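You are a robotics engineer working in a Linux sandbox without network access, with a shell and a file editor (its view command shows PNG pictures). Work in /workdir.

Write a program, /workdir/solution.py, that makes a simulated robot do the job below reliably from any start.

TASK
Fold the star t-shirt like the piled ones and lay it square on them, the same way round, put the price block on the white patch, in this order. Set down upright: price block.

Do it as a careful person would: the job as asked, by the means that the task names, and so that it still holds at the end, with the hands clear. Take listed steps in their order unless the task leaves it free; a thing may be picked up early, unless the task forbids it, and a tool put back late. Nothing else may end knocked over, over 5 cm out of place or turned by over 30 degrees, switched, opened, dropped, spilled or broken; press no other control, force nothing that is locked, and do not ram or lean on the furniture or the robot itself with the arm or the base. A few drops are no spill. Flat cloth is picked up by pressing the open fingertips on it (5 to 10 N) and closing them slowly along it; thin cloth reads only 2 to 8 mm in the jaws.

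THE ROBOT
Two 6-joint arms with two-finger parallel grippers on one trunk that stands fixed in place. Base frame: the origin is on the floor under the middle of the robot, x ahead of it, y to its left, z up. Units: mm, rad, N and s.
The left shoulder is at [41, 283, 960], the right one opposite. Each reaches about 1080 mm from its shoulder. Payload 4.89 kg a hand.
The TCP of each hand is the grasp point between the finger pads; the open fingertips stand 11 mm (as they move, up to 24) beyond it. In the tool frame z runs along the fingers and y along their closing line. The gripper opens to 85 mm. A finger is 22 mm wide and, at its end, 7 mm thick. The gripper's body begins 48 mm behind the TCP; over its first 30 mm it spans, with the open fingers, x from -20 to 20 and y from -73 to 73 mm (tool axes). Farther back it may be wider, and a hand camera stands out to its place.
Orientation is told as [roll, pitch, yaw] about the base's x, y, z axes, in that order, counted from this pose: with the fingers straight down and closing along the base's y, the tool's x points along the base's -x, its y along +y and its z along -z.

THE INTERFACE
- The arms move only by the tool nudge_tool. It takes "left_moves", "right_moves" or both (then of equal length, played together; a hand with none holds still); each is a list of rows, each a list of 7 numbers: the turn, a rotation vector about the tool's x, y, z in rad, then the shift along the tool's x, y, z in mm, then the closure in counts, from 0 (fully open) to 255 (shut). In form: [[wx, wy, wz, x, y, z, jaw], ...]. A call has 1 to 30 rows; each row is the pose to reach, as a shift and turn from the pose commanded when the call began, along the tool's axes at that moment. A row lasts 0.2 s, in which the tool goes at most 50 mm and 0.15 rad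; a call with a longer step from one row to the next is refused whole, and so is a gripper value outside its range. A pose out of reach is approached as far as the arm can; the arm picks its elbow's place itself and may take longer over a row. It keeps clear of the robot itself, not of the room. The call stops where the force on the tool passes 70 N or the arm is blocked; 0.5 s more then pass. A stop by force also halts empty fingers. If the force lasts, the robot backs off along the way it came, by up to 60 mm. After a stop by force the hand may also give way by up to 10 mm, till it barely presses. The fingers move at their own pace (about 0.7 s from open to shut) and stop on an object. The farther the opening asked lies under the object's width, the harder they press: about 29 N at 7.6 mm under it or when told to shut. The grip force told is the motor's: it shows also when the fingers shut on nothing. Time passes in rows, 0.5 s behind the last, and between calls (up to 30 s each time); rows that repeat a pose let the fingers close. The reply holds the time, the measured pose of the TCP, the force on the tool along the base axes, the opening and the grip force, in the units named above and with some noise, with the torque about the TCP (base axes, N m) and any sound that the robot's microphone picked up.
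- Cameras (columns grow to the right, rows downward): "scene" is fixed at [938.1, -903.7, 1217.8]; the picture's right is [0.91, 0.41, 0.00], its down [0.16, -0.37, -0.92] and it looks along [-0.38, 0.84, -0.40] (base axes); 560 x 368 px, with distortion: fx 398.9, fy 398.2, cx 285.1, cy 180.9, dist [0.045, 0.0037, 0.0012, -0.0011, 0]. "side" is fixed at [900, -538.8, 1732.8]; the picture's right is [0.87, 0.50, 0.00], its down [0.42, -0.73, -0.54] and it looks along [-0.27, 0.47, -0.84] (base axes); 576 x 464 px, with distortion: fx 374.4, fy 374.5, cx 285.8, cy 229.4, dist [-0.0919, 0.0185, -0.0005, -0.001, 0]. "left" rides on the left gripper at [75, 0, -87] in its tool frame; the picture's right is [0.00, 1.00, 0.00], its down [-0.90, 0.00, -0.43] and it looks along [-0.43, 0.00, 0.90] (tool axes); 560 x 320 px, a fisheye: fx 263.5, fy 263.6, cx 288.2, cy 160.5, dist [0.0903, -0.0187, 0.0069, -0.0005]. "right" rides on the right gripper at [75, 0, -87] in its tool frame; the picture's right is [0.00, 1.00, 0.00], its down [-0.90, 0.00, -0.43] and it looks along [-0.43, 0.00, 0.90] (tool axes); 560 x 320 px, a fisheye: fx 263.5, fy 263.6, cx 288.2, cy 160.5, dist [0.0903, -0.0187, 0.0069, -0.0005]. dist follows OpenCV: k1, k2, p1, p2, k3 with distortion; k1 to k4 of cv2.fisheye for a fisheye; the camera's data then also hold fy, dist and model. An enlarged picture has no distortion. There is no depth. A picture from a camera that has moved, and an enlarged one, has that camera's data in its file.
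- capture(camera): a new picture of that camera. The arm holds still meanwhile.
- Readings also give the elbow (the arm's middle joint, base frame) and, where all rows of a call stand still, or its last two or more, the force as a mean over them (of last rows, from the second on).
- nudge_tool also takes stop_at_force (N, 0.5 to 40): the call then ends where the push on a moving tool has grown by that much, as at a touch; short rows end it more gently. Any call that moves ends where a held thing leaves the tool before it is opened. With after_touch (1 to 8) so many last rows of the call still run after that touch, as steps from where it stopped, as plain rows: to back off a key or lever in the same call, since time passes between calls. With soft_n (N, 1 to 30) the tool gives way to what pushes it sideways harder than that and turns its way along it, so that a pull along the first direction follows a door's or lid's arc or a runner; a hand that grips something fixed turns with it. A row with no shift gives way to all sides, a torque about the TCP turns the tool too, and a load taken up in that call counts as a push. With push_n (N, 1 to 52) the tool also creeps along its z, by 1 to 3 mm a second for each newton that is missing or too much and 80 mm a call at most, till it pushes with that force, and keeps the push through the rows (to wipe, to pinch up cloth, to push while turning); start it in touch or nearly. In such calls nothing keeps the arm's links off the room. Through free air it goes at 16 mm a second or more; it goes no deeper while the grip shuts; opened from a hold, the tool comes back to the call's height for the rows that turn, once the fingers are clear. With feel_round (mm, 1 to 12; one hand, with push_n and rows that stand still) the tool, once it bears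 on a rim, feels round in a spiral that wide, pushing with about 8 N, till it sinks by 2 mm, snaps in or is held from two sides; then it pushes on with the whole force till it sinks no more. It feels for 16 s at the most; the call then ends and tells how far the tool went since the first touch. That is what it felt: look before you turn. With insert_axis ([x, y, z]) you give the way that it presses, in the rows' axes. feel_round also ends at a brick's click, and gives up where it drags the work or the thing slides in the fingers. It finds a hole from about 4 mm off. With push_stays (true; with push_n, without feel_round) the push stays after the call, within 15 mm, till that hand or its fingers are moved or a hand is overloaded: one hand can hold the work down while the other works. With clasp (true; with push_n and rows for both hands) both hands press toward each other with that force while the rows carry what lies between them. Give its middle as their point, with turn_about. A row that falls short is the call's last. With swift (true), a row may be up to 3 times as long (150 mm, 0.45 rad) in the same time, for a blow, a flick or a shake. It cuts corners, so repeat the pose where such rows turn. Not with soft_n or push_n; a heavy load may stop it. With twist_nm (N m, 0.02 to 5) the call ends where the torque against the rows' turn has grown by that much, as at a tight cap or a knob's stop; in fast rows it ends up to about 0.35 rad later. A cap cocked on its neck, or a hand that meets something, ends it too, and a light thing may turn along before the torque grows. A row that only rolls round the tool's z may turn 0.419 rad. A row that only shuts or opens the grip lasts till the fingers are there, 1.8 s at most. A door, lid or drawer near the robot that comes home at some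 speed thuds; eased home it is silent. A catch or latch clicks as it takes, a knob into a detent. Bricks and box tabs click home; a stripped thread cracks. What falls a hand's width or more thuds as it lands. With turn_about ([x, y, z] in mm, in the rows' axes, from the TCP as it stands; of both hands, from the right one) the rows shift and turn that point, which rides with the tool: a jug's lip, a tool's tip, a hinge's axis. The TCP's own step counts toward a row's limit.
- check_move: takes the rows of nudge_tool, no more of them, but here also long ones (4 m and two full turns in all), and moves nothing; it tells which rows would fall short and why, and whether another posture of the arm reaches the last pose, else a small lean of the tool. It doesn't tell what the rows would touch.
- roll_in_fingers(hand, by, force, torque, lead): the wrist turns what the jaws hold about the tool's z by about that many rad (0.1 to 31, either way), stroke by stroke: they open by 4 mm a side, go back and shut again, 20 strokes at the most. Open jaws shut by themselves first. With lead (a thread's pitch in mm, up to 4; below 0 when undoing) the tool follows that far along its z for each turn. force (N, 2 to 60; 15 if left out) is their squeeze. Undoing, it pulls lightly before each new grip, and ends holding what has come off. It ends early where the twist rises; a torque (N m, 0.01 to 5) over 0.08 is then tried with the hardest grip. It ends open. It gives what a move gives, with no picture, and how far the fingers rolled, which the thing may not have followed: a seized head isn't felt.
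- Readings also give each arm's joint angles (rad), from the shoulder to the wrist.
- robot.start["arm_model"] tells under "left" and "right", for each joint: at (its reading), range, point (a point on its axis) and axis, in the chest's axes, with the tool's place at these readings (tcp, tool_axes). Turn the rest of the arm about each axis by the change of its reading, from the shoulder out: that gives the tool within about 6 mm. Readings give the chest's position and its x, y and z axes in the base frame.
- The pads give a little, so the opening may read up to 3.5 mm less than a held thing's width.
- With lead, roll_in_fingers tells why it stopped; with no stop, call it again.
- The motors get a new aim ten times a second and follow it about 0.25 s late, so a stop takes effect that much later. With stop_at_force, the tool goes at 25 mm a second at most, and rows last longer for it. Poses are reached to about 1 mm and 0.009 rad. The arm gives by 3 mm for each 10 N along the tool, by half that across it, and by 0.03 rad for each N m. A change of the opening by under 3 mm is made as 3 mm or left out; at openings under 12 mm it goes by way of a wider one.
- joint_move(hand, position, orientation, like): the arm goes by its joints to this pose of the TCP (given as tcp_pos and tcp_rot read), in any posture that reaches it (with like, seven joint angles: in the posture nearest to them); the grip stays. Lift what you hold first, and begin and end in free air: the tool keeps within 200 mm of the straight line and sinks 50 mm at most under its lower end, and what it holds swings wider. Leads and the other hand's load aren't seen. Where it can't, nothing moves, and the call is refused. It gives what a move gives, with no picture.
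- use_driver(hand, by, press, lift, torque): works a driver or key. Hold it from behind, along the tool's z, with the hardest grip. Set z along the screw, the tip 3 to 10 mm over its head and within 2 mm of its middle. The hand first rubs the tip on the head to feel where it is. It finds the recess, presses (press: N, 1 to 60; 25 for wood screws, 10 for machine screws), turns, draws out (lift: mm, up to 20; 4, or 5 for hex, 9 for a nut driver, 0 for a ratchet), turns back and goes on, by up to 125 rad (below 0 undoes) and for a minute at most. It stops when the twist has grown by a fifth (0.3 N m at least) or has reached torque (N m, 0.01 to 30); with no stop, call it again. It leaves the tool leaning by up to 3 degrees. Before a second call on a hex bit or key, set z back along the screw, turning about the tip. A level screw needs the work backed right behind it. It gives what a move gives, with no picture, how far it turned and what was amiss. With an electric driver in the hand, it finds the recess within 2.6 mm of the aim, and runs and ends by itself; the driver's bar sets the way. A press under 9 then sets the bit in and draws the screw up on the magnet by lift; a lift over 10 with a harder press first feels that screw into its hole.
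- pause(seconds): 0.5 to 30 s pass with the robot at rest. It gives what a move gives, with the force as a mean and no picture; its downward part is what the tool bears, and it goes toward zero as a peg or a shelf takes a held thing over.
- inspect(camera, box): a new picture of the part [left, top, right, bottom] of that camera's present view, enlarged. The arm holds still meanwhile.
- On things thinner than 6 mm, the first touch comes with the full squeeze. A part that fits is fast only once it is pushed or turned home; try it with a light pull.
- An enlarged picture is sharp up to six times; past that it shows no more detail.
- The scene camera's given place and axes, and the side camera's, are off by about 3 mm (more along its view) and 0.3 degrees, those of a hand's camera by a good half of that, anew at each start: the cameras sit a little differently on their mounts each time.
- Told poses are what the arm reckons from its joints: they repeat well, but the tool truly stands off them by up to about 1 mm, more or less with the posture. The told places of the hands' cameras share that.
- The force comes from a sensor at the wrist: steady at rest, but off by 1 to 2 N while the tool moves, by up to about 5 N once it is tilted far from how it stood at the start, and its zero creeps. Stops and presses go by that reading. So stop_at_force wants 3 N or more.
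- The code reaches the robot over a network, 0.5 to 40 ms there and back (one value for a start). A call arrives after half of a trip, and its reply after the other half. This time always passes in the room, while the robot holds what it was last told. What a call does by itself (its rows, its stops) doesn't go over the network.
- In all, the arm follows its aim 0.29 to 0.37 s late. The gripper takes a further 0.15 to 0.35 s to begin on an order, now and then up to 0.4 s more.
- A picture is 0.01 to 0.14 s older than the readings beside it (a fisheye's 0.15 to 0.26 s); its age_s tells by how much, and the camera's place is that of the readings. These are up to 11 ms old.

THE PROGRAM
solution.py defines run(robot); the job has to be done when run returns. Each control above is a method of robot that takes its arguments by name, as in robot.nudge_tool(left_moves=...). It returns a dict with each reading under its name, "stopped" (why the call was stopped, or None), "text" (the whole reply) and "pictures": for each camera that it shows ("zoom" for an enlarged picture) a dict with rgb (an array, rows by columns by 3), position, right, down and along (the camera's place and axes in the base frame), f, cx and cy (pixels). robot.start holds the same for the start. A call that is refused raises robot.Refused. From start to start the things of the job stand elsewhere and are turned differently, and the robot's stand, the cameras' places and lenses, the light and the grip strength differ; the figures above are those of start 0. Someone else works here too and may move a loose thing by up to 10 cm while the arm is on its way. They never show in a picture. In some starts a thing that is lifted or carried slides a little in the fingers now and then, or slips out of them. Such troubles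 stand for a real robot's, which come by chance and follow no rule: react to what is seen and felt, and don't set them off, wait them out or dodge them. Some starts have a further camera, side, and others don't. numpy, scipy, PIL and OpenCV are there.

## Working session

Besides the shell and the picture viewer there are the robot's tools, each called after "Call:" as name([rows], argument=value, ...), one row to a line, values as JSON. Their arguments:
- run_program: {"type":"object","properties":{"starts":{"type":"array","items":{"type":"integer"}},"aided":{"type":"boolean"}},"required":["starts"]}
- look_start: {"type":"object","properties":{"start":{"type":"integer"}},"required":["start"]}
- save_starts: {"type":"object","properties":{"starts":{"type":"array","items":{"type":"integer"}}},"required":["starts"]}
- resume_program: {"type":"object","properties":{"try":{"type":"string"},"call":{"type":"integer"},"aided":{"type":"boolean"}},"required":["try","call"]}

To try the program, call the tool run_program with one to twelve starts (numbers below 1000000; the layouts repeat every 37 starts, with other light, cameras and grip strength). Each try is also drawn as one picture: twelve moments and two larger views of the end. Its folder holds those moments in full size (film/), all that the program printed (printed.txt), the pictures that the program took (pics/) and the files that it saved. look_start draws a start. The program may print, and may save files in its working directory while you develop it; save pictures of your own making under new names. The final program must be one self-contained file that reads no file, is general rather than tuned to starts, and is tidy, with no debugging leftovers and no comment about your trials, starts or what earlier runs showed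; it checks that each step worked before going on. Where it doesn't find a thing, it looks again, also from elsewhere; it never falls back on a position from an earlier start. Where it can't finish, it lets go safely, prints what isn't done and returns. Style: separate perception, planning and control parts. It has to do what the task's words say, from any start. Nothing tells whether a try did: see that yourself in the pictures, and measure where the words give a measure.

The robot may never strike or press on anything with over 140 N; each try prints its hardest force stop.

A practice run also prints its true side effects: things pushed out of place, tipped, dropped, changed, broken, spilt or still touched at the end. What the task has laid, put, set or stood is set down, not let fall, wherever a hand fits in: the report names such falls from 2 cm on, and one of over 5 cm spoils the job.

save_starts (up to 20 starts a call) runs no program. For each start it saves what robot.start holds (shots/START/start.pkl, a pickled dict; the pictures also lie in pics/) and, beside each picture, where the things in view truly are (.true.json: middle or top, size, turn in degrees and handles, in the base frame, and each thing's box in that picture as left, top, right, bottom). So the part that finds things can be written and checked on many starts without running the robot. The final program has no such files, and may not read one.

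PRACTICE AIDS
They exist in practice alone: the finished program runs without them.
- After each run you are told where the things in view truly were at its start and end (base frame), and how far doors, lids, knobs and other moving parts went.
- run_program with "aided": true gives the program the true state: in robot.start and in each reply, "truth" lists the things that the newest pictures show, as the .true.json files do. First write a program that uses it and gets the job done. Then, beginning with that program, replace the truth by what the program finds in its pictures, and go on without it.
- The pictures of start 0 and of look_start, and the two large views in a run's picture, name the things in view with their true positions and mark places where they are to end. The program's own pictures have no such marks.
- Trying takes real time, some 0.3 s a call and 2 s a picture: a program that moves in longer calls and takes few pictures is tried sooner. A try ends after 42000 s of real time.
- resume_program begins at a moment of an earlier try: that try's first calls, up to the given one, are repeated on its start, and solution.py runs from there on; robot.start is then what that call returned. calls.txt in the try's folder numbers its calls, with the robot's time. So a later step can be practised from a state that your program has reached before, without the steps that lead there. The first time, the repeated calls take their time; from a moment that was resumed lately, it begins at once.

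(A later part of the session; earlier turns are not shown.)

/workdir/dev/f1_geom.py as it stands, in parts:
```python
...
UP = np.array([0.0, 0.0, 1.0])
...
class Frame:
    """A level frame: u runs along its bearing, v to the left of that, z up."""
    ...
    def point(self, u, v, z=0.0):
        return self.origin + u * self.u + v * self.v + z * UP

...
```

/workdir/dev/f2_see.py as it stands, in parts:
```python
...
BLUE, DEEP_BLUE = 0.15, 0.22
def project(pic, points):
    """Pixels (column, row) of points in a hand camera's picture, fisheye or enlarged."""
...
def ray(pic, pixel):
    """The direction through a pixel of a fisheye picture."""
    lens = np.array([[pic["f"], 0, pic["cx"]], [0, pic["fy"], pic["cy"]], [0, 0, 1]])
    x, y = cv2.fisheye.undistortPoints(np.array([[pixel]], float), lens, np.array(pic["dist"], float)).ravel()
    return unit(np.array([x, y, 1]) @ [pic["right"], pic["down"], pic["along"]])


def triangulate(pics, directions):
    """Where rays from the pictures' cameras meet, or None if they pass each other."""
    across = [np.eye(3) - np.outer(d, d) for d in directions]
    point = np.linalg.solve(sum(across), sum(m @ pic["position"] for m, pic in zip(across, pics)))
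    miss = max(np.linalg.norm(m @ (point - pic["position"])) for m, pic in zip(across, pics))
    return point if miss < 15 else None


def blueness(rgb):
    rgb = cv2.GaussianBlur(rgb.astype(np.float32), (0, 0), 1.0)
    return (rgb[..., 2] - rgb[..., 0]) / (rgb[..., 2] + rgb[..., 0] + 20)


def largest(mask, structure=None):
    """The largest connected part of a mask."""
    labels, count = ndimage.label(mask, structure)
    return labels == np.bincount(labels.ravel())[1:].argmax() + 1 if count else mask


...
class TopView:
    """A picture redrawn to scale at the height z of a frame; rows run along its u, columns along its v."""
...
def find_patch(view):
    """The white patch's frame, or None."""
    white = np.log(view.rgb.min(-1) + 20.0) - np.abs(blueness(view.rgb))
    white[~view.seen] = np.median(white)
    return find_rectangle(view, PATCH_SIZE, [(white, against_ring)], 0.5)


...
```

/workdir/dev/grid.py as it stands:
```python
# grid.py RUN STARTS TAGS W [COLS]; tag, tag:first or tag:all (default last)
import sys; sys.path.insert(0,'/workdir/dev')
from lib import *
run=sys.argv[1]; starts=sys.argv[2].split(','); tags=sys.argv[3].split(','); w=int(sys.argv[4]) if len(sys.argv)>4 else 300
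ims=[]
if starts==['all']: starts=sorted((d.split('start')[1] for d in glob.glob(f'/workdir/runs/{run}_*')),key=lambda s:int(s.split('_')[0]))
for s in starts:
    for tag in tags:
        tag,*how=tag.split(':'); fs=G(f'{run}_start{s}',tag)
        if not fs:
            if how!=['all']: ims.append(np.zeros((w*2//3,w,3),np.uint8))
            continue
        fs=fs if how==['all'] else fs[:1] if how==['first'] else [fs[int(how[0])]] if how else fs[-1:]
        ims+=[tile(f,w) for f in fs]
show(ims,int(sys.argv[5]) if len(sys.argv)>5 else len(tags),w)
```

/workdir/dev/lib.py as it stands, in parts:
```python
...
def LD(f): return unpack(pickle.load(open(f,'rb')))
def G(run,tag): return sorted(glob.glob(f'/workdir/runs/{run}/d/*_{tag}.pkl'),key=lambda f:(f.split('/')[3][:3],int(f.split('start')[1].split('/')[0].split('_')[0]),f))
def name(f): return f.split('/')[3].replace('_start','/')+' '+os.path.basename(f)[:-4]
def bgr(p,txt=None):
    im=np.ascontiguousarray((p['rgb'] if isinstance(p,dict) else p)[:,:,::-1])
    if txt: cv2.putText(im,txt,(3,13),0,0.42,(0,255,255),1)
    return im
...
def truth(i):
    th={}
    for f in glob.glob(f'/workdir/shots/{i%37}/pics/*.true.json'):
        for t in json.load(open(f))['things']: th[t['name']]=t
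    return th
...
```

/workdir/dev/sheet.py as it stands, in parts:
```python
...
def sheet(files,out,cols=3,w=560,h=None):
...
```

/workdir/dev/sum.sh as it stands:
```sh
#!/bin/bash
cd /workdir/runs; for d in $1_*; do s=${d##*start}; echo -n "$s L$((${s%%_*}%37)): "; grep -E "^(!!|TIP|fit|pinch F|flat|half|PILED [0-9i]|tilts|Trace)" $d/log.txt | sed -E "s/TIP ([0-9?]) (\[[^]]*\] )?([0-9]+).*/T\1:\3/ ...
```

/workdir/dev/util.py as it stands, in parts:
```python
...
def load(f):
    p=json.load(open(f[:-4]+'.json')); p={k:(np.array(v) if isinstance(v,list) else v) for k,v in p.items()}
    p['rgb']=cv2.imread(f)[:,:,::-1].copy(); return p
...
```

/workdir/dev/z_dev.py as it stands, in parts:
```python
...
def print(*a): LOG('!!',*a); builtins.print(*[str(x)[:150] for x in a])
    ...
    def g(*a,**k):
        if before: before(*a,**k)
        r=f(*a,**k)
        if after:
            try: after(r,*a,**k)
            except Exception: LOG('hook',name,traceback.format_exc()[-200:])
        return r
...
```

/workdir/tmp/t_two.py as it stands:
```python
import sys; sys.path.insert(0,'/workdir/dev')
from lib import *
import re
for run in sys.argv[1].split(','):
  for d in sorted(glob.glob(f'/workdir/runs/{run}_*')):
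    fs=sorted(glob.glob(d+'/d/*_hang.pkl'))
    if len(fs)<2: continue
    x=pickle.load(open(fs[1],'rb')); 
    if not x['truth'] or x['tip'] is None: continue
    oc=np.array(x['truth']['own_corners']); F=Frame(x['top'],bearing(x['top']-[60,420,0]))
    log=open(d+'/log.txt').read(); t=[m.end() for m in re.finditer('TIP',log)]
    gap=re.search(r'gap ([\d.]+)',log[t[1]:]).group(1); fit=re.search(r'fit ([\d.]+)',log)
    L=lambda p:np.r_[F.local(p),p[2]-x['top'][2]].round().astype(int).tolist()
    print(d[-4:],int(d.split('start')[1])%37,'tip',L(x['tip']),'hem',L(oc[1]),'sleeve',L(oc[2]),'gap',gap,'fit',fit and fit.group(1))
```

Call:
run_program(starts=[3441,3442,3444,3455,3458,3459,3460,3462,3469,3470,3474,3467], aided=true)

```text
start 3441: the program ran to its end; ended at 424 s after 227 calls; force stops 0; side effects: none; picture: runs/023_start3441/film.png
truly, at the start (base frame, mm): blue star t-shirt middle [835.0, 458.0, 778.0], its own corners (two of the hem, then the upper outer ends) [[775.0, 491.0, 746.0], [824.0, 464.0, 745.0], [816.0, 362.0, 745.0], [822.0, 558.0, 749.0]], the middle of its top edge [912.0, 412.0, 745.0], 21% lying open; price block middle [723.0, -442.0, 755.0], turned 123.0 degrees; white patch top [652.0, -204.0, 748.0], turned -90.0 degrees; folded blue t-shirt middle [825.0, -209.0, 779.0], turned -89.0 degrees; black stall board middle [790.0, -204.0, 744.0], turned -90.0 degrees; folded blue t-shirt middle [835.0, -205.0, 758.0], turned -91.0 degrees
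truly, at the end (base frame, mm): blue star t-shirt middle [822.0, -193.0, 801.0], its own corners (two of the hem, then the upper outer ends) [[922.0, -185.0, 799.0], [919.0, -276.0, 791.0], [871.0, -287.0, 812.0], [829.0, -197.0, 790.0]], the middle of its top edge [935.0, -183.0, 802.0], 32% lying open; price block middle [654.0, -205.0, 763.0], turned 90.0 degrees; white patch top [652.0, -204.0, 748.0], turned -90.0 degrees; folded blue t-shirt middle [825.0, -209.0, 779.0], turned -89.0 degrees; black stall board middle [790.0, -204.0, 744.0], turned -90.0 degrees; folded blue t-shirt middle [835.0, -205.0, 758.0], turned -91.0 degrees; white tub middle [829.0, 456.0, 780.0], turned -118.0 degrees
The shirt is taken up anew: it lies 23 mm off the pile.
Not done well: the shirt lies on the pile, but 29 mm off.

start 3442: the program ran to its end; ended at 415 s after 226 calls; force stops 0; side effects: none; picture: runs/023_start3442/film.png
truly, at the start (base frame, mm): blue star t-shirt middle [900.0, 373.0, 778.0], its own corners (two of the hem, then the upper outer ends) [[835.0, 352.0, 746.0], [888.0, 369.0, 745.0], [957.0, 293.0, 745.0], [818.0, 432.0, 749.0]], the middle of its top edge [986.0, 397.0, 745.0], 21% lying open; price block middle [833.0, -511.0, 755.0], turned 90.0 degrees; white patch top [748.0, -326.0, 748.0], turned -89.0 degrees; folded blue t-shirt middle [921.0, -327.0, 779.0], turned -87.0 degrees; black stall board middle [886.0, -323.0, 744.0], turned -89.0 degrees; folded blue t-shirt middle [931.0, -321.0, 758.0], turned -90.0 degrees
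truly, at the end (base frame, mm): blue star t-shirt middle [850.0, 34.0, 767.0], its own corners (two of the hem, then the upper outer ends) [[903.0, 93.0, 742.0], [895.0, 88.0, 742.0], [894.0, 21.0, 741.0], [862.0, 79.0, 745.0]], the middle of its top edge [911.0, 57.0, 764.0], 17% lying open; price block middle [833.0, -511.0, 755.0], turned 90.0 degrees; white patch top [746.0, -325.0, 748.0], turned -92.0 degrees; folded blue t-shirt middle [918.0, -336.0, 779.0], turned -91.0 degrees; black stall board middle [883.0, -330.0, 744.0], turned -92.0 degrees; white tub middle [898.0, 367.0, 780.0], turned -72.0 degrees; folded blue t-shirt middle [928.0, -334.0, 758.0], turned -94.0 degrees
The shirt is taken up anew: it lies 19 mm off the pile.
The shirt is taken up anew: the fingers get no hold of the lowest tip.
The shirt is taken up anew: the fingers get no hold of the lowest tip.
Not done: folding the shirt, as it did not come out right.
Not done: placing the price block, which comes after the shirt.

start 3444: the program ran to its end; ended at 8 s after 9 calls; force stops 0; side effects: none; picture: runs/023_start3444/film.png
truly, at the start (base frame, mm): blue star t-shirt middle [885.0, 386.0, 778.0], its own corners (two of the hem, then the upper outer ends) [[817.0, 378.0, 746.0], [873.0, 384.0, 745.0], [924.0, 297.0, 745.0], [817.0, 461.0, 749.0]], the middle of its top edge [974.0, 392.0, 745.0], 20% lying open; price block middle [701.0, -462.0, 755.0], turned 96.0 degrees; white patch top [656.0, -275.0, 748.0], turned -88.0 degrees; black stall board middle [793.0, -270.0, 744.0], turned -88.0 degrees; folded blue t-shirt middle [828.0, -273.0, 779.0], turned -86.0 degrees; folded blue t-shirt middle [840.0, -267.0, 758.0], turned -89.0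 degrees; white tub middle [879.0, 382.0, 780.0], turned -83.0 degrees
truly, at the end (base frame, mm): blue star t-shirt middle [885.0, 386.0, 778.0], its own corners (two of the hem, then the upper outer ends) [[817.0, 378.0, 746.0], [873.0, 384.0, 745.0], [924.0, 297.0, 745.0], [817.0, 461.0, 749.0]], the middle of its top edge [974.0, 392.0, 745.0], 20% lying open; price block middle [701.0, -462.0, 755.0], turned 96.0 degrees; white patch top [656.0, -275.0, 748.0], turned -88.0 degrees
Not done: the whole job, as the pile and the white patch are not to be seen.

start 3455: the program ran to its end; ended at 271 s after 157 calls; force stops 0; side effects: none; picture: runs/023_start3455/film.png
truly, at the start (base frame, mm): blue star t-shirt middle [911.0, 331.0, 778.0], its own corners (two of the hem, then the upper outer ends) [[844.0, 317.0, 746.0], [899.0, 328.0, 745.0], [958.0, 245.0, 745.0], [836.0, 399.0, 749.0]], the middle of its top edge [999.0, 345.0, 745.0], 21% lying open; price block middle [843.0, -475.0, 755.0], turned 114.0 degrees; white patch top [760.0, -289.0, 748.0], turned -87.0 degrees
truly, at the end (base frame, mm): blue star t-shirt middle [944.0, -290.0, 806.0], its own corners (two of the hem, then the upper outer ends) [[1040.0, -284.0, 799.0], [1020.0, -352.0, 791.0], [970.0, -339.0, 801.0], [968.0, -269.0, 798.0]], the middle of its top edge [1051.0, -279.0, 804.0], 29% lying open; price block middle [768.0, -301.0, 763.0], turned 94.0 degrees; white patch top [769.0, -298.0, 748.0], turned -87.0 degrees; white tub middle [904.0, 329.0, 780.0], turned -78.0 degrees; black stall board middle [906.0, -290.0, 744.0], turned -87.0 degrees; folded blue t-shirt middle [941.0, -293.0, 779.0], turned -86.0 degrees; folded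 blue t-shirt middle [953.0, -286.0, 758.0], turned -88.0 degrees

start 3458: the program ran to its end; ended at 372 s after 197 calls; force stops 0; side effects: none; picture: runs/023_start3458/film.png
truly, at the start (base frame, mm): blue star t-shirt middle [829.0, 508.0, 778.0], its own corners (two of the hem, then the upper outer ends) [[760.0, 501.0, 746.0], [816.0, 506.0, 745.0], [866.0, 417.0, 745.0], [762.0, 584.0, 749.0]], the middle of its top edge [918.0, 512.0, 745.0], 21% lying open; price block middle [689.0, -299.0, 755.0], turned 116.0 degrees; white patch top [605.0, -115.0, 748.0], turned -94.0 degrees; folded blue t-shirt middle [777.0, -131.0, 779.0], turned -92.0 degrees; black stall board middle [742.0, -124.0, 744.0], turned -94.0 degrees; folded blue t-shirt middle [787.0, -130.0, 758.0], turned -95.0 degrees; white tub middle [823.0, 504.0, 780.0], turned -84.0 degrees
truly, at the end (base frame, mm): blue star t-shirt middle [720.0, 215.0, 769.0], its own corners (two of the hem, then the upper outer ends) [[751.0, 270.0, 747.0], [726.0, 274.0, 784.0], [727.0, 289.0, 741.0], [661.0, 229.0, 741.0]], the middle of its top edge [674.0, 164.0, 742.0], 19% lying open; price block middle [689.0, -299.0, 755.0], turned 116.0 degrees; white patch top [605.0, -115.0, 748.0], turned -94.0 degrees; folded blue t-shirt middle [777.0, -131.0, 779.0], turned -92.0 degrees; black stall board middle [742.0, -124.0, 744.0], turned -94.0 degrees; folded blue t-shirt middle [787.0, -130.0, 758.0], turned -95.0 degrees; white tub middle [824.0, 505.0, 780.0], turned -85.0 degrees
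The shirt is taken up anew: it lies 24 mm off the pile.
The shirt is taken up anew: the hands did not hold opposite corners.
The shirt is taken up anew: the hands did not hold opposite corners.
Not done: folding the shirt, as it did not come out right.
Not done: placing the price block, which comes after the shirt.

start 3459: the program ran to its end; ended at 447 s after 251 calls; force stops 0; side effects: none; picture: runs/023_start3459/film.png
truly, at the start (base frame, mm): blue star t-shirt middle [857.0, 565.0, 778.0], its own corners (two of the hem, then the upper outer ends) [[789.0, 557.0, 746.0], [845.0, 563.0, 745.0], [897.0, 476.0, 745.0], [788.0, 639.0, 749.0]], the middle of its top edge [946.0, 572.0, 745.0], 21% lying open; price block middle [809.0, -322.0, 755.0], turned 96.0 degrees; white patch top [761.0, -102.0, 748.0], turned -90.0 degrees
truly, at the end (base frame, mm): blue star t-shirt middle [914.0, -109.0, 801.0], its own corners (two of the hem, then the upper outer ends) [[969.0, -124.0, 791.0], [984.0, -156.0, 791.0], [949.0, -180.0, 797.0], [941.0, -111.0, 791.0]], the middle of its top edge [1043.0, -114.0, 790.0], 35% lying open; price block middle [764.0, -106.0, 763.0], turned 88.0 degrees; white patch top [761.0, -102.0, 748.0], turned -90.0 degrees; white tub middle [853.0, 559.0, 780.0], turned -84.0 degrees; folded blue t-shirt middle [931.0, -114.0, 779.0], turned -90.0 degrees; black stall board middle [898.0, -103.0, 744.0], turned -90.0 degrees; folded blue t-shirt middle [943.0, -105.0, 758.0], turned -92.0 degrees
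The shirt is taken up anew: it lies 27 mm off the pile.
Not done well: the shirt lies on the pile, but 21 mm off.

start 3460: the program ran to its end; ended at 363 s after 197 calls; force stops 0; side effects: none; picture: runs/023_start3460/film.png
truly, at the start (base frame, mm): blue star t-shirt middle [917.0, 440.0, 778.0], its own corners (two of the hem, then the upper outer ends) [[850.0, 451.0, 746.0], [905.0, 441.0, 745.0], [930.0, 343.0, 745.0], [872.0, 530.0, 749.0]], the middle of its top edge [1004.0, 421.0, 745.0], 20% lying open; price block middle [782.0, -363.0, 755.0], turned 102.0 degrees; white patch top [709.0, -140.0, 748.0], turned -90.0 degrees; black stall board middle [846.0, -139.0, 744.0], turned -90.0 degrees; folded blue t-shirt middle [881.0, -144.0, 779.0], turned -89.0 degrees; folded blue t-shirt middle [891.0, -139.0, 758.0], turned -91.0 degrees
truly, at the end (base frame, mm): blue star t-shirt middle [814.0, 188.0, 773.0], its own corners (two of the hem, then the upper outer ends) [[832.0, 231.0, 742.0], [824.0, 251.0, 785.0], [772.0, 233.0, 741.0], [869.0, 162.0, 741.0]], the middle of its top edge [834.0, 181.0, 749.0], 16% lying open; price block middle [782.0, -363.0, 755.0], turned 102.0 degrees; white patch top [709.0, -140.0, 748.0], turned -90.0 degrees; folded blue t-shirt middle [881.0, -144.0, 779.0], turned -89.0 degrees; black stall board middle [846.0, -139.0, 744.0], turned -90.0 degrees; folded blue t-shirt middle [891.0, -139.0, 758.0], turned -91.0 degrees; white tub middle [911.0, 436.0, 780.0], turned -99.0 degrees
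The shirt is taken up anew: it lies 22 mm off the pile.
The shirt is taken up anew: the hands did not hold opposite corners.
The shirt is taken up anew: the hands did not hold opposite corners.
Not done: folding the shirt, as it did not come out right.
Not done: placing the price block, which comes after the shirt.

start 3462: the program ran to its end; ended at 421 s after 224 calls; force stops 0; side effects: none; picture: runs/023_start3462/film.png
truly, at the start (base frame, mm): blue star t-shirt middle [879.0, 273.0, 778.0], its own corners (two of the hem, then the upper outer ends) [[816.0, 301.0, 746.0], [867.0, 278.0, 745.0], [867.0, 176.0, 745.0], [857.0, 372.0, 749.0]], the middle of its top edge [958.0, 234.0, 745.0], 21% lying open; price block middle [795.0, -500.0, 755.0], turned 81.0 degrees; white patch top [706.0, -330.0, 748.0], turned -89.0 degrees; folded blue t-shirt middle [878.0, -332.0, 779.0], turned -88.0 degrees; black stall board middle [843.0, -328.0, 744.0], turned -89.0 degrees; folded blue t-shirt middle [888.0, -327.0, 758.0], turned -90.0 degrees; white tub middle [871.0, 273.0, 780.0], turned -114.0 degrees
truly, at the end (base frame, mm): blue star t-shirt middle [820.0, 14.0, 774.0], its own corners (two of the hem, then the upper outer ends) [[757.0, -10.0, 744.0], [800.0, -57.0, 742.0], [781.0, 70.0, 741.0], [884.0, 65.0, 753.0]], the middle of its top edge [842.0, 57.0, 758.0], 16% lying open; price block middle [795.0, -500.0, 755.0], turned 81.0 degrees; white patch top [732.0, -337.0, 748.0], turned -90.0 degrees; white tub middle [871.0, 275.0, 780.0], turned -113.0 degrees; black stall board middle [870.0, -338.0, 744.0], turned -90.0 degrees; folded blue t-shirt middle [905.0, -343.0, 779.0], turned -89.0 degrees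; folded blue t-shirt middle [915.0, -340.0, 758.0], turned -92.0 degrees
The shirt is taken up anew: it lies 24 mm off the pile.
The shirt is taken up anew: the hands did not hold opposite corners.
The shirt is taken up anew: the hands did not hold opposite corners.
Not done: folding the shirt, as it did not come out right.
Not done: placing the price block, which comes after the shirt.

start 3469: the program ran to its end; ended at 340 s after 177 calls; force stops 2, the hardest at 73 N; side effects: none; picture: runs/023_start3469/film.png
truly, at the start (base frame, mm): blue star t-shirt middle [721.0, 729.0, 778.0], its own corners (two of the hem, then the upper outer ends) [[656.0, 751.0, 746.0], [709.0, 732.0, 745.0], [717.0, 631.0, 745.0], [692.0, 825.0, 749.0]], the middle of its top edge [803.0, 695.0, 745.0], 21% lying open; price block middle [597.0, -174.0, 755.0], turned 111.0 degrees; white patch top [507.0, 36.0, 748.0], turned -86.0 degrees; folded blue t-shirt middle [679.0, 44.0, 779.0], turned -84.0 degrees; black stall board middle [644.0, 46.0, 744.0], turned -86.0 degrees; folded blue t-shirt middle [691.0, 52.0, 758.0], turned -87.0 degrees; white tub middle [714.0, 728.0, 780.0], turned -109.0 degrees
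truly, at the end (base frame, mm): blue star t-shirt middle [665.0, 52.0, 801.0], its own corners (two of the hem, then the upper outer ends) [[712.0, 32.0, 791.0], [753.0, -36.0, 800.0], [700.0, -24.0, 802.0], [690.0, 46.0, 791.0]], the middle of its top edge [796.0, 55.0, 795.0], 35% lying open; price block middle [597.0, -174.0, 755.0], turned 111.0 degrees; white patch top [507.0, 36.0, 748.0], turned -86.0 degrees; folded blue t-shirt middle [677.0, 39.0, 779.0], turned -86.0 degrees; black stall board middle [644.0, 46.0, 744.0], turned -86.0 degrees; folded blue t-shirt middle [691.0, 51.0, 758.0], turned -87.0 degrees; white tub middle [713.0, 723.0, 780.0], turned -109.0 degrees
The shirt is taken up anew: a move ended early: stopped in row 14 (left hand): the force on the tool passed its limit at 72 N (the readings are from a
The shirt is taken up anew: a move ended early: stopped in row 14 (left hand): the force on the tool passed its limit at 73 N (the readings are from a
The shirt is taken up anew: it lies 23 mm off the pile.
Not done: folding the shirt, as it did not come out right.
Not done: placing the price block, which comes after the shirt.

start 3470: the program ran to its end; ended at 444 s after 243 calls; force stops 0; side effects: none; picture: runs/023_start3470/film.png
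truly, at the start (base frame, mm): blue star t-shirt middle [936.0, 398.0, 778.0], its own corners (two of the hem, then the upper outer ends) [[871.0, 375.0, 746.0], [924.0, 393.0, 745.0], [993.0, 319.0, 745.0], [853.0, 456.0, 749.0]], the middle of its top edge [1021.0, 423.0, 745.0], 21% lying open; price block middle [806.0, -450.0, 755.0], turned 123.0 degrees; white patch top [753.0, -237.0, 748.0], turned -90.0 degrees; folded blue t-shirt middle [925.0, -243.0, 779.0], turned -89.0 degrees; black stall board middle [890.0, -238.0, 744.0], turned -90.0 degrees; folded blue t-shirt middle [935.0, -239.0, 758.0], turned -92.0 degrees
truly, at the end (base frame, mm): blue star t-shirt middle [858.0, 107.0, 767.0], its own corners (two of the hem, then the upper outer ends) [[918.0, 165.0, 742.0], [916.0, 105.0, 787.0], [887.0, 134.0, 741.0], [856.0, 45.0, 765.0]], the middle of its top edge [826.0, 106.0, 741.0], 23% lying open; price block middle [806.0, -450.0, 755.0], turned 123.0 degrees; white patch top [762.0, -223.0, 748.0], turned -97.0 degrees; folded blue t-shirt middle [933.0, -248.0, 779.0], turned -96.0 degrees; black stall board middle [898.0, -239.0, 744.0], turned -97.0 degrees; folded blue t-shirt middle [943.0, -251.0, 758.0], turned -98.0 degrees; white tub middle [958.0, 375.0, 780.0], turned 19.0 degrees
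The shirt is taken up anew: the fingers get no hold of the shoulder.
The shirt is taken up anew: it lies 33 mm off the pile.
The shirt is taken up anew: the hands did not hold opposite corners.
Not done: folding the shirt, as it did not come out right.
Not done: placing the price block, which comes after the shirt.
The tub: the load slipped out of a hand.
The tub: the load slipped out of a hand.
Not done: putting the tub back, as the tub does not go where it should.

start 3474: the program ran to its end; ended at 267 s after 146 calls; force stops 0; side effects: none; picture: runs/023_start3474/film.png
truly, at the start (base frame, mm): blue star t-shirt middle [813.0, 450.0, 778.0], its own corners (two of the hem, then the upper outer ends) [[746.0, 463.0, 746.0], [801.0, 452.0, 745.0], [824.0, 353.0, 745.0], [770.0, 542.0, 749.0]], the middle of its top edge [900.0, 430.0, 745.0], 21% lying open; price block middle [635.0, -352.0, 755.0], turned 100.0 degrees; white patch top [603.0, -181.0, 748.0], turned -91.0 degrees; folded blue t-shirt middle [775.0, -190.0, 779.0], turned -90.0 degrees; black stall board middle [741.0, -185.0, 744.0], turned -91.0 degrees; folded blue t-shirt middle [785.0, -187.0, 758.0], turned -93.0 degrees; white tub middle [806.0, 448.0, 780.0], turned -100.0 degrees
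truly, at the end (base frame, mm): blue star t-shirt middle [720.0, 148.0, 776.0], its own corners (two of the hem, then the upper outer ends) [[668.0, 198.0, 742.0], [659.0, 104.0, 742.0], [786.0, 152.0, 741.0], [728.0, 229.0, 752.0]], the middle of its top edge [740.0, 195.0, 754.0], 18% lying open; price block middle [635.0, -352.0, 755.0], turned 100.0 degrees; white patch top [603.0, -181.0, 748.0], turned -91.0 degrees; folded blue t-shirt middle [775.0, -190.0, 779.0], turned -90.0 degrees; black stall board middle [741.0, -185.0, 744.0], turned -91.0 degrees; folded blue t-shirt middle [785.0, -187.0, 758.0], turned -93.0 degrees; white tub middle [808.0, 448.0, 780.0], turned -101.0 degrees
The shirt is taken up anew: the hands did not hold opposite corners.
The shirt is taken up anew: the hem corner was in the right hand.
The shirt is taken up anew: the hands did not hold opposite corners.
Not done: folding the shirt, as it did not come out right.
Not done: placing the price block, which comes after the shirt.

start 3467: the program ran to its end; ended at 411 s after 224 calls; force stops 0; side effects: none; picture: runs/023_start3467/film.png
truly, at the start (base frame, mm): blue star t-shirt middle [858.0, 350.0, 778.0], its own corners (two of the hem, then the upper outer ends) [[795.0, 325.0, 746.0], [847.0, 345.0, 745.0], [919.0, 273.0, 745.0], [774.0, 404.0, 749.0]], the middle of its top edge [943.0, 378.0, 745.0], 21% lying open; price block middle [792.0, -475.0, 755.0], turned 105.0 degrees; white patch top [709.0, -247.0, 748.0], turned -89.0 degrees; white tub middle [854.0, 344.0, 780.0], turned -68.0 degrees; folded blue t-shirt middle [881.0, -250.0, 779.0], turned -88.0 degrees; black stall board middle [846.0, -245.0, 744.0], turned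 -89.0 degrees; folded blue t-shirt middle [891.0, -245.0, 758.0], turned -91.0 degrees
truly, at the end (base frame, mm): blue star t-shirt middle [819.0, 87.0, 774.0], its own corners (two of the hem, then the upper outer ends) [[819.0, 42.0, 742.0], [771.0, 80.0, 745.0], [826.0, 142.0, 741.0], [801.0, 15.0, 742.0]], the middle of its top edge [843.0, 103.0, 819.0], 15% lying open; price block middle [792.0, -475.0, 755.0], turned 105.0 degrees; white patch top [709.0, -247.0, 748.0], turned -89.0 degrees; folded blue t-shirt middle [881.0, -250.0, 779.0], turned -88.0 degrees; black stall board middle [846.0, -245.0, 744.0], turned -89.0 degrees; white tub middle [855.0, 345.0, 780.0], turned -69.0 degrees; folded blue t-shirt middle [891.0, -245.0, 758.0], turned -91.0 degrees
The shirt is taken up anew: it lies 20 mm off the pile.
The shirt is taken up anew: the hem corner was in the right hand.
The shirt is taken up anew: the hands did not hold opposite corners.
Not done: folding the shirt, as it did not come out right.
Not done: placing the price block, which comes after the shirt.
```

```bash
cd /workdir; dev/sum.sh 023 1000 | grep -v '^$' | sed -E 's/\{[0-9.]+\};//g; s/!! Not done: folding.*//; s/the hands did not hold opposite corners/notopp/g'; python3 tmp/t_two.py 023
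```

```text
3441 L0: T3:270;T1:458;f1.0;f0.48;hem-432;{0.0, 0.0};[-2.7, -219.4] top 4.26 end -0.41;{0.3, 0.3};{0.5, 0.3};PILED 23.49 star [-13.3, 0.9] 1.98 rim [-119.5, -90.8] [106.7, 113.5];!! it lies 23 mm off the pile.;T1:435;T3:445;f0.98;f0.32;hem-436;{0.0, 0.0};[-0.1, -221.4] top 6.53 end 1.75;{0.3, 0.3};{0.5, 0.3};PILED 29.47 star [-9.5, 9.4] 2.21 rim [-109.4, -90.5] [112.8, 119.5];!! Not done well: the shirt lies on the pile, but 29 mm off.;
3442 L1: T3:269;T1:435;f0.98;f0.45;hem-431;{0.42, 0.2};[0.2, -220.5] top -1.67 end -5.51;{0.36, 0.55};{0.8, 0.38};PILED 18.79 star [-8.3, -10.0] -1.07 rim [-113.5, -99.5] [99.4, 109.0];!! it lies 19 mm off the pile.;T2:300;T2:307;T2:296;T2:312;!! the fingers get no hold of the lowest tip.;T2:300;T2:307;T2:300;T2:312;!! the fingers get no hold of the lowest tip.;
3444 L3: !! Not done: the whole job, as the pile and the white patch are not to be seen.;
3455 L14: T3:260;T1:458;f0.97;f0.44;hem-440;{0.39, 0.24};[-4.2, -217.4] top 12.54 end -0.06;{0.36, 0.5};{1.06, 0.42};PILED 16.06 star [-2.2, -0.3] -4.0 rim [-110.5, -97.8] [120.3, 106.0];
3458 L17: T3:259;T1:463;f1.0;f0.32;hem-436;{0.0, 0.05};[-5.8, -222.1] top -2.02 end -19.31;{0.3, 0.25};{0.3, 0.3};PILED 23.76 star [2.7, 0.9] -3.62 rim [-106.0, -96.5] [114.8, 112.0];!! it lies 24 mm off the pile.;T1:420;T3:435;f0.55;f0.48;!! notopp.;T3:301;T1:426;f0.63;f0.33;!! notopp.;
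3459 L18: T3:259;T1:449;f1.0;f0.46;hem-419;{0.35, 0.61};[-7.6, -220.1] top 2.75 end -4.52;{0.35, 0.63};{0.5, 0.47};PILED 26.91 star [6.7, -6.0] -7.46 rim [-112.0, -95.0] [123.6, 109.0];!! it lies 27 mm off the pile.;T1:406;T3:448;f0.77;f0.47;hem-418;{0.35, 0.66};[2.3, -221.5] top 1.25 end -27.43;[5.0, -223.0] top 3.5 end -33.6;[6.4, -222.5] top 2.68 end -35.93;{0.31, 0.55};{0.45, 0.43};PILED 21.02 star [6.0, 4.9] -8.51 rim [-127.0, -111.4] [114.9, 113.2];!! Not done well: the shirt lies on the pile, but 21 mm off.;
3460 L19: T3:257;T1:454;f1.0;f0.47;hem-431;{0.05, 0.25};[-3.5, -223.8] top 2.09 end -12.81;{0.3, 0.5};{0.4, 0.31};PILED 21.5 star [4.3, -1.8] -7.02 rim [-109.0, -102.2] [118.5, 109.0];!! it lies 22 mm off the pile.;T1:408;T3:454;f0.64;f0.44;!! notopp.;T3:299;T1:411;f0.42;f0.41;!! notopp.;
3462 L21: T3:242;T1:458;f1.0;f0.46;hem-433;{0.15, 0.0};[-4.2, -221.1] top -0.43 end -6.38;{0.32, 0.25};{0.95, 0.31};PILED 23.92 star [5.2, -2.2] -2.99 rim [-109.0, -96.5] [125.4, 113.5];!! it lies 24 mm off the pile.;T1:400;T2:444;f0.4;f0.5;!! notopp.;T1:338;T3:423;T3:428;f0.46;f0.52;!! notopp.;
3467 L26: T3:266;T1:439;T1:444;f0.94;f0.31;hem-433;{0.1, 0.0};[-4.2, -214.7] top 18.61 end 12.04;{0.32, 0.35};{0.7, 0.31};PILED 20.02 star [-6.7, 1.6] -2.87 rim [-109.0, -97.9] [111.3, 109.0];!! it lies 20 mm off the pile.;T2:288;T2:287;T2:287;T0:460;f0.45;f0.92;!! the hem corner was in the right hand.;T0:445;T2:426;f0.49;f0.42;!! notopp.;
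3469 L28: T3:255;T1:458;!! stopped in row 14 (left hand): the force on the tool passed its limit at 72 N (the read;T3:428;!! stopped in row 14 (left hand): the force on the tool passed its limit at 73 N (the read;T3:437;T3:426;T1:411;f0.98;f0.3;hem-426;{0.0, 0.4};[-4.1, -221.0] top 3.14 end -26.33;[-4.0, -222.3] top 5.38 end -27.81;{0.3, 0.35};{0.3, 0.3};PILED 23.37 star [-3.5, 8.3] -4.4 rim [-120.7, -104.0] [120.3, 115.0];!! it lies 23 mm off the pile.;
3470 L29: T3:272;T1:464;f0.81;f0.42;pinch False !! the fingers get no hold of the shoulder.;T3:477;f0.91;f0.5;hem-433;{0.43, 0.2};[-3.5, -217.5] top -4.87 end -22.89;{0.39, 0.45};{0.82, 0.38};PILED 33.13 star [-12.6, 8.3] 1.9 rim [-117.9, -87.5] [101.0, 122.5];!! it lies 33 mm off the pile.;T2:277;T2:289;T2:261;T2:331;f0.44;f0.55;!! notopp.;
3474 L33: T3:262;T2:454;f0.64;f0.65;!! notopp.;T1:362;T3:437;f0.35;f0.84;!! the hem corner was in the right hand.;T1:436;T3:444;f0.35;f0.58;!! notopp.;
3441 0 tip [-60, -18, -454] hem [-60, -15, -456] sleeve [-2, 61, -436] gap 54.5 fit 1.0
3442 1 tip [-28, 20, -434] hem [-36, 27, -443] sleeve [2, -25, -430] gap 54.3 fit 0.98
3455 14 tip [-24, 53, -454] hem [-22, 55, -454] sleeve [40, -3, -439] gap 54.2 fit 0.97
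3458 17 tip [-69, 4, -458] hem [-70, 5, -460] sleeve [27, 38, -441] gap 54.1 fit 1.0
3459 18 tip [-80, 17, -442] hem [-76, 19, -445] sleeve [44, -2, -428] gap 54.0 fit 1.0
3460 19 tip [-82, 11, -446] hem [-75, 15, -451] sleeve [37, -1, -437] gap 54.0 fit 1.0
3462 21 tip [-7, 11, -458] hem [-17, 8, -464] sleeve [65, 38, -444] gap 54.2 fit 1.0
3467 26 tip [-16, 33, -438] hem [-17, 46, -455] sleeve [10, -28, -437] gap 54.0 fit 0.94
3469 28 tip [-84, -3, -450] hem [-84, 1, -453] sleeve [24, 4, -438] gap 54.0 fit 0.98
3470 29 tip [-47, -2, -462] hem [-45, 1, -462] sleeve [64, 28, -434] gap 54.3 fit 0.81
3474 33 tip [12, -55, -450] hem [2, 62, -457] sleeve [20, -45, -437] gap 54.0 fit 0.64
```

```bash
cd /workdir; python3 dev/grid.py 023 all piled:all 270 5; cat > tmp/t_b.py <<'EOF'
import sys; sys.path.insert(0,'/workdir/dev')
from lib import *
for f in G('023_start3444','board'):
  pics=LD(f)['pics']; ds=[]
  for pic in pics:
    blue = blueness(pic["rgb"]) > BLUE
    pr = largest(ndimage.binary_fill_holes(blue) & ~blue)
    print(pr.sum(),np.round(ndimage.center_of_mass(pr)),round(blue.mean(),3),end=' '); ds.append(ray(pic, ndimage.center_of_mass(pr)[::-1]))
  star=triangulate(pics,ds); print(star)
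  if star is not None:
   for pic in pics:
    p=find_patch(TopView(pic, Frame(star - 40 * UP, 0), (-190, 190), (-190, 190), step=2.0)); print(p and p.origin)
EOF
python3 tmp/t_b.py
```

```text
305 [138.  74.] 0.026 0 [nan nan] 0.004 None
508 [108. 129.] 0.037 0 [nan nan] 0.004 None
233 [137.  33.] 0.022 0 [nan nan] 0.003 None
scipy/ndimage/_measurements.py:1550: RuntimeWarning: invalid value encountered in scalar divide
  results = [sum_labels(input * grids[dir].astype(float), labels, index) / normalizer
```

View /workdir/tmp/s.jpg

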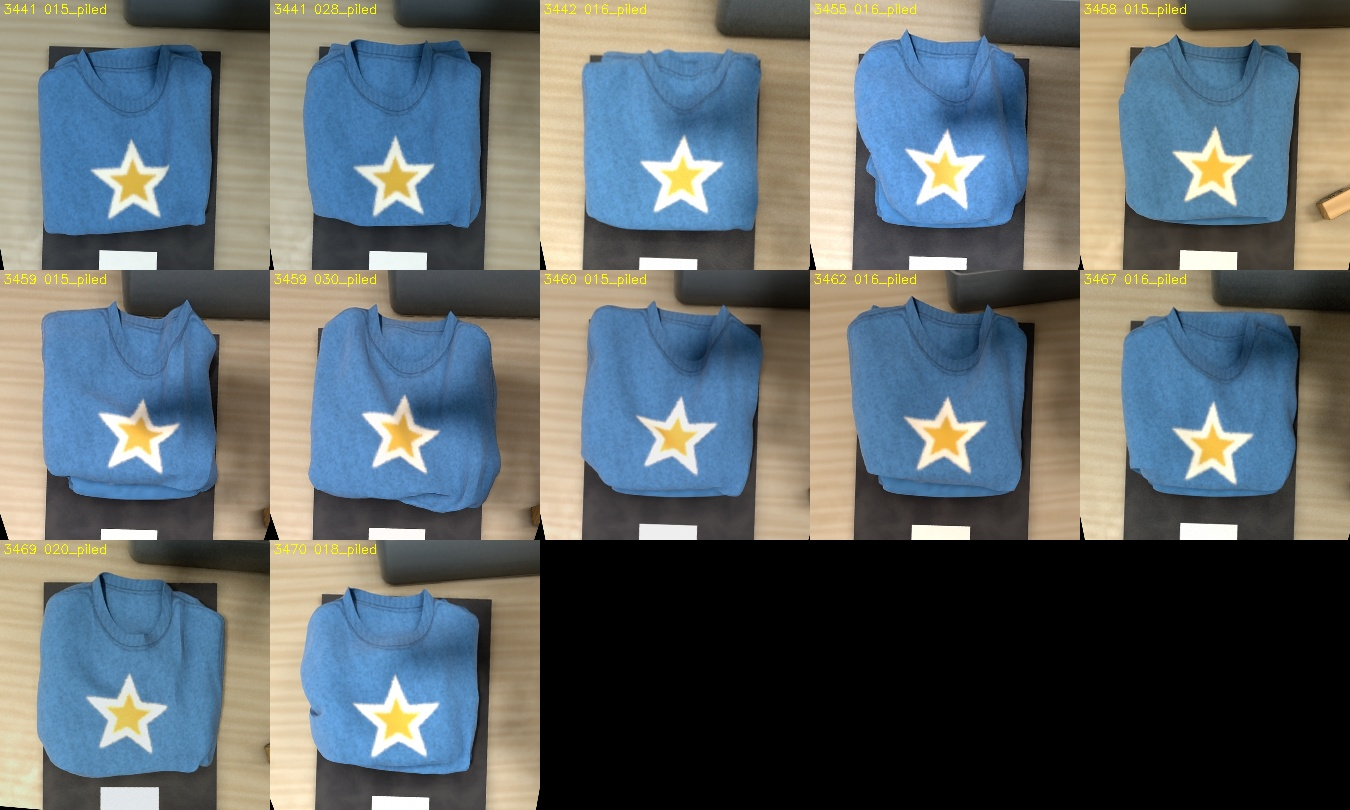

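```bash
cd /workdir; cat > tmp/t_b.py <<'EOF'
import sys; sys.path.insert(0,'/workdir/dev')
from lib import *
pics=LD(G('023_start3444','board')[0])['pics']
sheet([bgr(p) for p in pics],'/workdir/tmp/s2.jpg',2,560,560)
for p in pics:
    b=blueness(p['rgb']); print(np.percentile(b,[1,25,50,75,95,97,99,99.7]).round(2), p['rgb'].reshape(-1,3).mean(0))
# statistics over all board pictures
for f in G('02[123]*','board'):
    d=LD(f); i=int(f.split('start')[1].split('/')[0]); t=truth(i); c=np.array(t['white patch']['top']); out=[]
    B=Frame(c,np.radians(t['white patch']['yaw']+90))
    for p in d['pics']:
        b=blueness(p['rgb']); g=lambda P:np.median([b[int(q[1]),int(q[0])] if 0<=q[1]<320 and 0<=q[0]<560 else np.nan for q in project(p,np.array(P))])
        out.append([round(float(g([B.point(220,v,40) for v in(-60,-30,30,60)])),2),round(float(g([B.point(0,v,0) for v in(-90,-70,70,90)])),2),round(float(g([B.point(u,250,-8) for u in(50,100,200)])),2)])
    print(i,out,end='; ')
EOF
python3 tmp/t_b.py
```

```text
[-0.26 -0.14 -0.12 -0.07 -0.02  0.04  0.32  0.34] [140.57084821 130.345625   114.26940848]
[-0.24 -0.04 -0.    0.    0.    0.03  0.08  0.17] [227.1978125  224.76808036 219.17196987]
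3367 [[0.29, -0.03, -0.15], [0.33, -0.05, -0.16]]; 3369 [[0.27, -0.06, -0.17], [0.33, -0.05, -0.16]]; 3370 [[0.23, -0.06, -0.15], [0.27, -0.1, -0.16]]; 3371 [[0.25, -0.05, -0.07], [0.33, -0.03, -0.12]]; 3372 [[0.28, -0.03, -0.15], [0.33, -0.03, -0.15]]; 3373 [[0.34, 0.02, -0.1], [0.39, 0.02, -0.11]]; 3374 [[0.32, -0.01, -0.13], [0.37, -0.0, -0.13]]; 3376 [[0.31, -0.02, -0.12], [0.38, -0.02, -0.12]]; 3377 [[0.31, 0.0, -0.1], [0.38, 0.03, -0.08]]; 3378 [[0.43, 0.13, -0.01], [0.4, 0.04, -0.09]]; 3380 [[0.29, -0.02, -0.14], [0.35, -0.01, -0.13]]; 3382 [[0.25, -0.04, -0.15], [0.32, -0.03, -0.14]]; 3404 [[0.27, -0.06, -0.16], [0.37, 0.0, -0.11]]; 3405 [[0.27, -0.02, -0.14], [0.35, 0.01, -0.11]]; 3407 [[0.3, 0.0, -0.12], [0.36, 0.01, -0.12]]; 3408 [[0.3, 0.02, -0.11], [0.34, 0.0, -0.12]]; Traceback (most recent call last):
  File "/workdir/tmp/t_b.py", line 11, in <module>
    for p in d['pics']:
             ~^^^^^^^^
KeyError: 'pics'
```

View /workdir/tmp/s2.jpg

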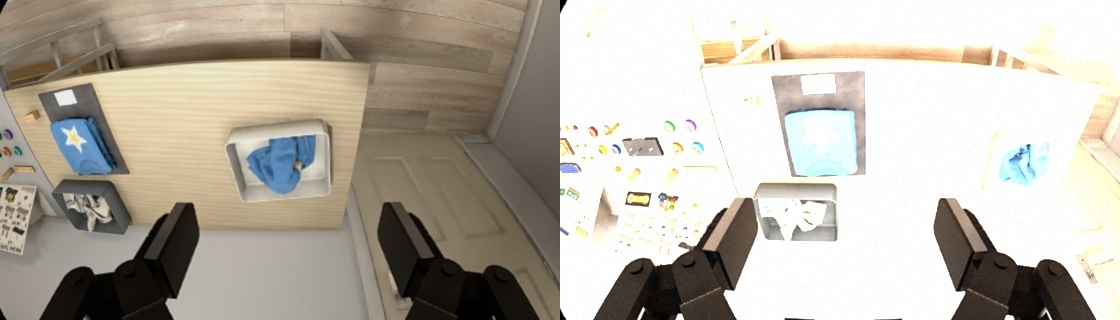

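```bash
cd /workdir; cat > tmp/t_exp.py <<'EOF'
import sys; sys.path.insert(0,'/workdir/dev')
from lib import *
rows=[]
for f in sorted(glob.glob('/workdir/shots/*/start.pkl')):
    s=pickle.load(open(f,'rb'))
    rows.append((f.split('/')[3],[int(np.median(s['pictures'][h]['rgb'])) for h in('left','right')],[round(float((s['pictures'][h]['rgb'].min(-1)>245).mean()),2) for h in('left','right')]))
print(len(rows)); print(sorted(x for r in rows for x in r[1])); print([r for r in rows if max(r[2])>0.15])
rows=[]
for f in G('0[12]*','board'):
    if '001_board' not in f: continue
    d=LD(f)
    if 'pics' in d: rows.append((name(f)[:8],[int(np.median(p['rgb'])) for p in d['pics']],[round(float((p['rgb'].min(-1)>245).mean()),2) for p in d['pics']]))
print(sorted(x for r in rows for x in r[1])); print([r for r in rows if max(r[2])>0.15])
EOF
python3 tmp/t_exp.py; ls shots | wc -l
```

```text
37
[108, 114, 116, 117, 117, 118, 120, 120, 121, 122, 122, 124, 124, 127, 128, 128, 129, 130, 130, 131, 131, 131, 131, 132, 132, 133, 133, 135, 136, 136, 136, 137, 137, 137, 137, 137, 138, 138, 138, 138, 139, 140, 140, 140, 141, 142, 143, 143, 144, 145, 146, 146, 147, 147, 148, 149, 151, 152, 153, 154, 154, 156, 158, 158, 158, 158, 160, 161, 162, 165, 165, 168, 173, 178]
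[]
[97, 101, 101, 102, 103, 107, 109, 111, 113, 115, 115, 118, 118, 118, 119, 119, 120, 121, 121, 122, 122, 122, 122, 123, 123, 123, 123, 124, 125, 126, 127, 128, 129, 131, 131, 131, 131, 131, 132, 132, 132, 132, 133, 134, 134, 135, 136, 136, 136, 137, 138, 138, 138, 139, 139, 140, 140, 140, 140, 141, 141, 141, 142, 142, 142, 143, 143, 143, 143, 144, 144, 144, 145, 145, 145, 148, 149, 149, 150, 150, 150, 150, 150, 150, 150, 151, 152, 152, 153, 153, 153, 155, 161, 163, 164, 164, 164, 165, 166, 168, 172, 173, 180, 186, 209, 254]
[('023/3444', [132, 254], [0.0, 0.67])]
37
```

```bash
cd /workdir; cat > tmp/t_exp.py <<'EOF'
import sys; sys.path.insert(0,'/workdir/dev')
from lib import *
for f in G('023_start3444','board'): print([int(np.median(p['rgb'])) for p in LD(f)['pics']])
for d in sorted(glob.glob('/workdir/runs/02[123]_*')):
    m=[]
    for f in sorted(glob.glob(d+'/d/*.pkl')):
        if 'board' in f and 'shift' not in f or 'hang' in f or '_end' in f: continue
        x=LD(f)
        if 'pic' in x: m.append(float((x['pic']['rgb'].min(-1)>245).mean()))
    if m and max(m)>0.15: print(d[-13:],np.round(m,1).tolist())
EOF
python3 tmp/t_exp.py; ls runs/023_start3444 runs/023_start3444/pics; python3 -c "
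from PIL import Image; import numpy as np,glob
for f in sorted(glob.glob('/workdir/runs/023_start3444/pics/*.png')): print(f[-14:],np.median(np.array(Image.open(f))))"
```

```text
[132, 254]
[145, 254]
[121, 254]
runs/023_start3444:
calls.txt
d
film
film.png
log.txt
pics
printed.txt
solution.py

runs/023_start3444/pics:
000_left.json
000_left.png
000_right.json
000_right.png
000_scene.json
000_scene.png
000_side.json
000_side.png
002_left.json
002_left.png
003_right.json
003_right.png
005_left.json
005_left.png
006_right.json
006_right.png
009_left.json
009_left.png
010_right.json
010_right.png
s/000_left.png 136.0
/000_right.png 253.0
/000_scene.png 164.0
s/000_side.png 153.0
s/002_left.png 132.0
/003_right.png 254.0
s/005_left.png 145.0
/006_right.png 254.0
s/009_left.png 121.0
/010_right.png 254.0
```

Call:
save_starts(starts=[5001,5002,5003,5004,5005,5006,5007,5008,5009,5010,5011,5012,5013,5014,5015,5016,5017,5018,5019,5020])

```text
shots/5001: start.pkl, pics/000_scene.true.json, pics/000_right.true.json, pics/000_left.true.json, pics/000_side.true.json
shots/5002: start.pkl, pics/000_scene.true.json, pics/000_right.true.json, pics/000_left.true.json, pics/000_side.true.json
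shots/5003: start.pkl, pics/000_scene.true.json, pics/000_right.true.json, pics/000_left.true.json, pics/000_side.true.json
shots/5004: start.pkl, pics/000_scene.true.json, pics/000_right.true.json, pics/000_left.true.json, pics/000_side.true.json
shots/5005: start.pkl, pics/000_scene.true.json, pics/000_right.true.json, pics/000_left.true.json, pics/000_side.true.json
shots/5006: start.pkl, pics/000_scene.true.json, pics/000_right.true.json, pics/000_left.true.json, pics/000_side.true.json
shots/5007: start.pkl, pics/000_scene.true.json, pics/000_right.true.json, pics/000_left.true.json, pics/000_side.true.json
shots/5008: start.pkl, pics/000_scene.true.json, pics/000_right.true.json, pics/000_left.true.json, pics/000_side.true.json
shots/5009: start.pkl, pics/000_scene.true.json, pics/000_right.true.json, pics/000_left.true.json, pics/000_side.true.json
shots/5010: start.pkl, pics/000_scene.true.json, pics/000_right.true.json, pics/000_left.true.json, pics/000_side.true.json
shots/5011: start.pkl, pics/000_scene.true.json, pics/000_right.true.json, pics/000_left.true.json, pics/000_side.true.json
shots/5012: start.pkl, pics/000_scene.true.json, pics/000_right.true.json, pics/000_left.true.json, pics/000_side.true.json
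shots/5013: start.pkl, pics/000_scene.true.json, pics/000_right.true.json, pics/000_left.true.json, pics/000_side.true.json
shots/5014: start.pkl, pics/000_scene.true.json, pics/000_right.true.json, pics/000_left.true.json, pics/000_side.true.json
shots/5015: start.pkl, pics/000_scene.true.json, pics/000_right.true.json, pics/000_left.true.json, pics/000_side.true.json
shots/5016: start.pkl, pics/000_scene.true.json, pics/000_right.true.json, pics/000_left.true.json, pics/000_side.true.json
shots/5017: start.pkl, pics/000_scene.true.json, pics/000_right.true.json, pics/000_left.true.json, pics/000_side.true.json
shots/5018: start.pkl, pics/000_scene.true.json, pics/000_right.true.json, pics/000_left.true.json, pics/000_side.true.json
shots/5019: start.pkl, pics/000_scene.true.json, pics/000_right.true.json, pics/000_left.true.json, pics/000_side.true.json
shots/5020: start.pkl, pics/000_scene.true.json, pics/000_right.true.json, pics/000_left.true.json, pics/000_side.true.json
```

```bash
cd /workdir; python3 dev/grid.py 023 3458,3460,3462,3467,3474,3470 lay_askew:all 290 5
```

```text
(no output)
```

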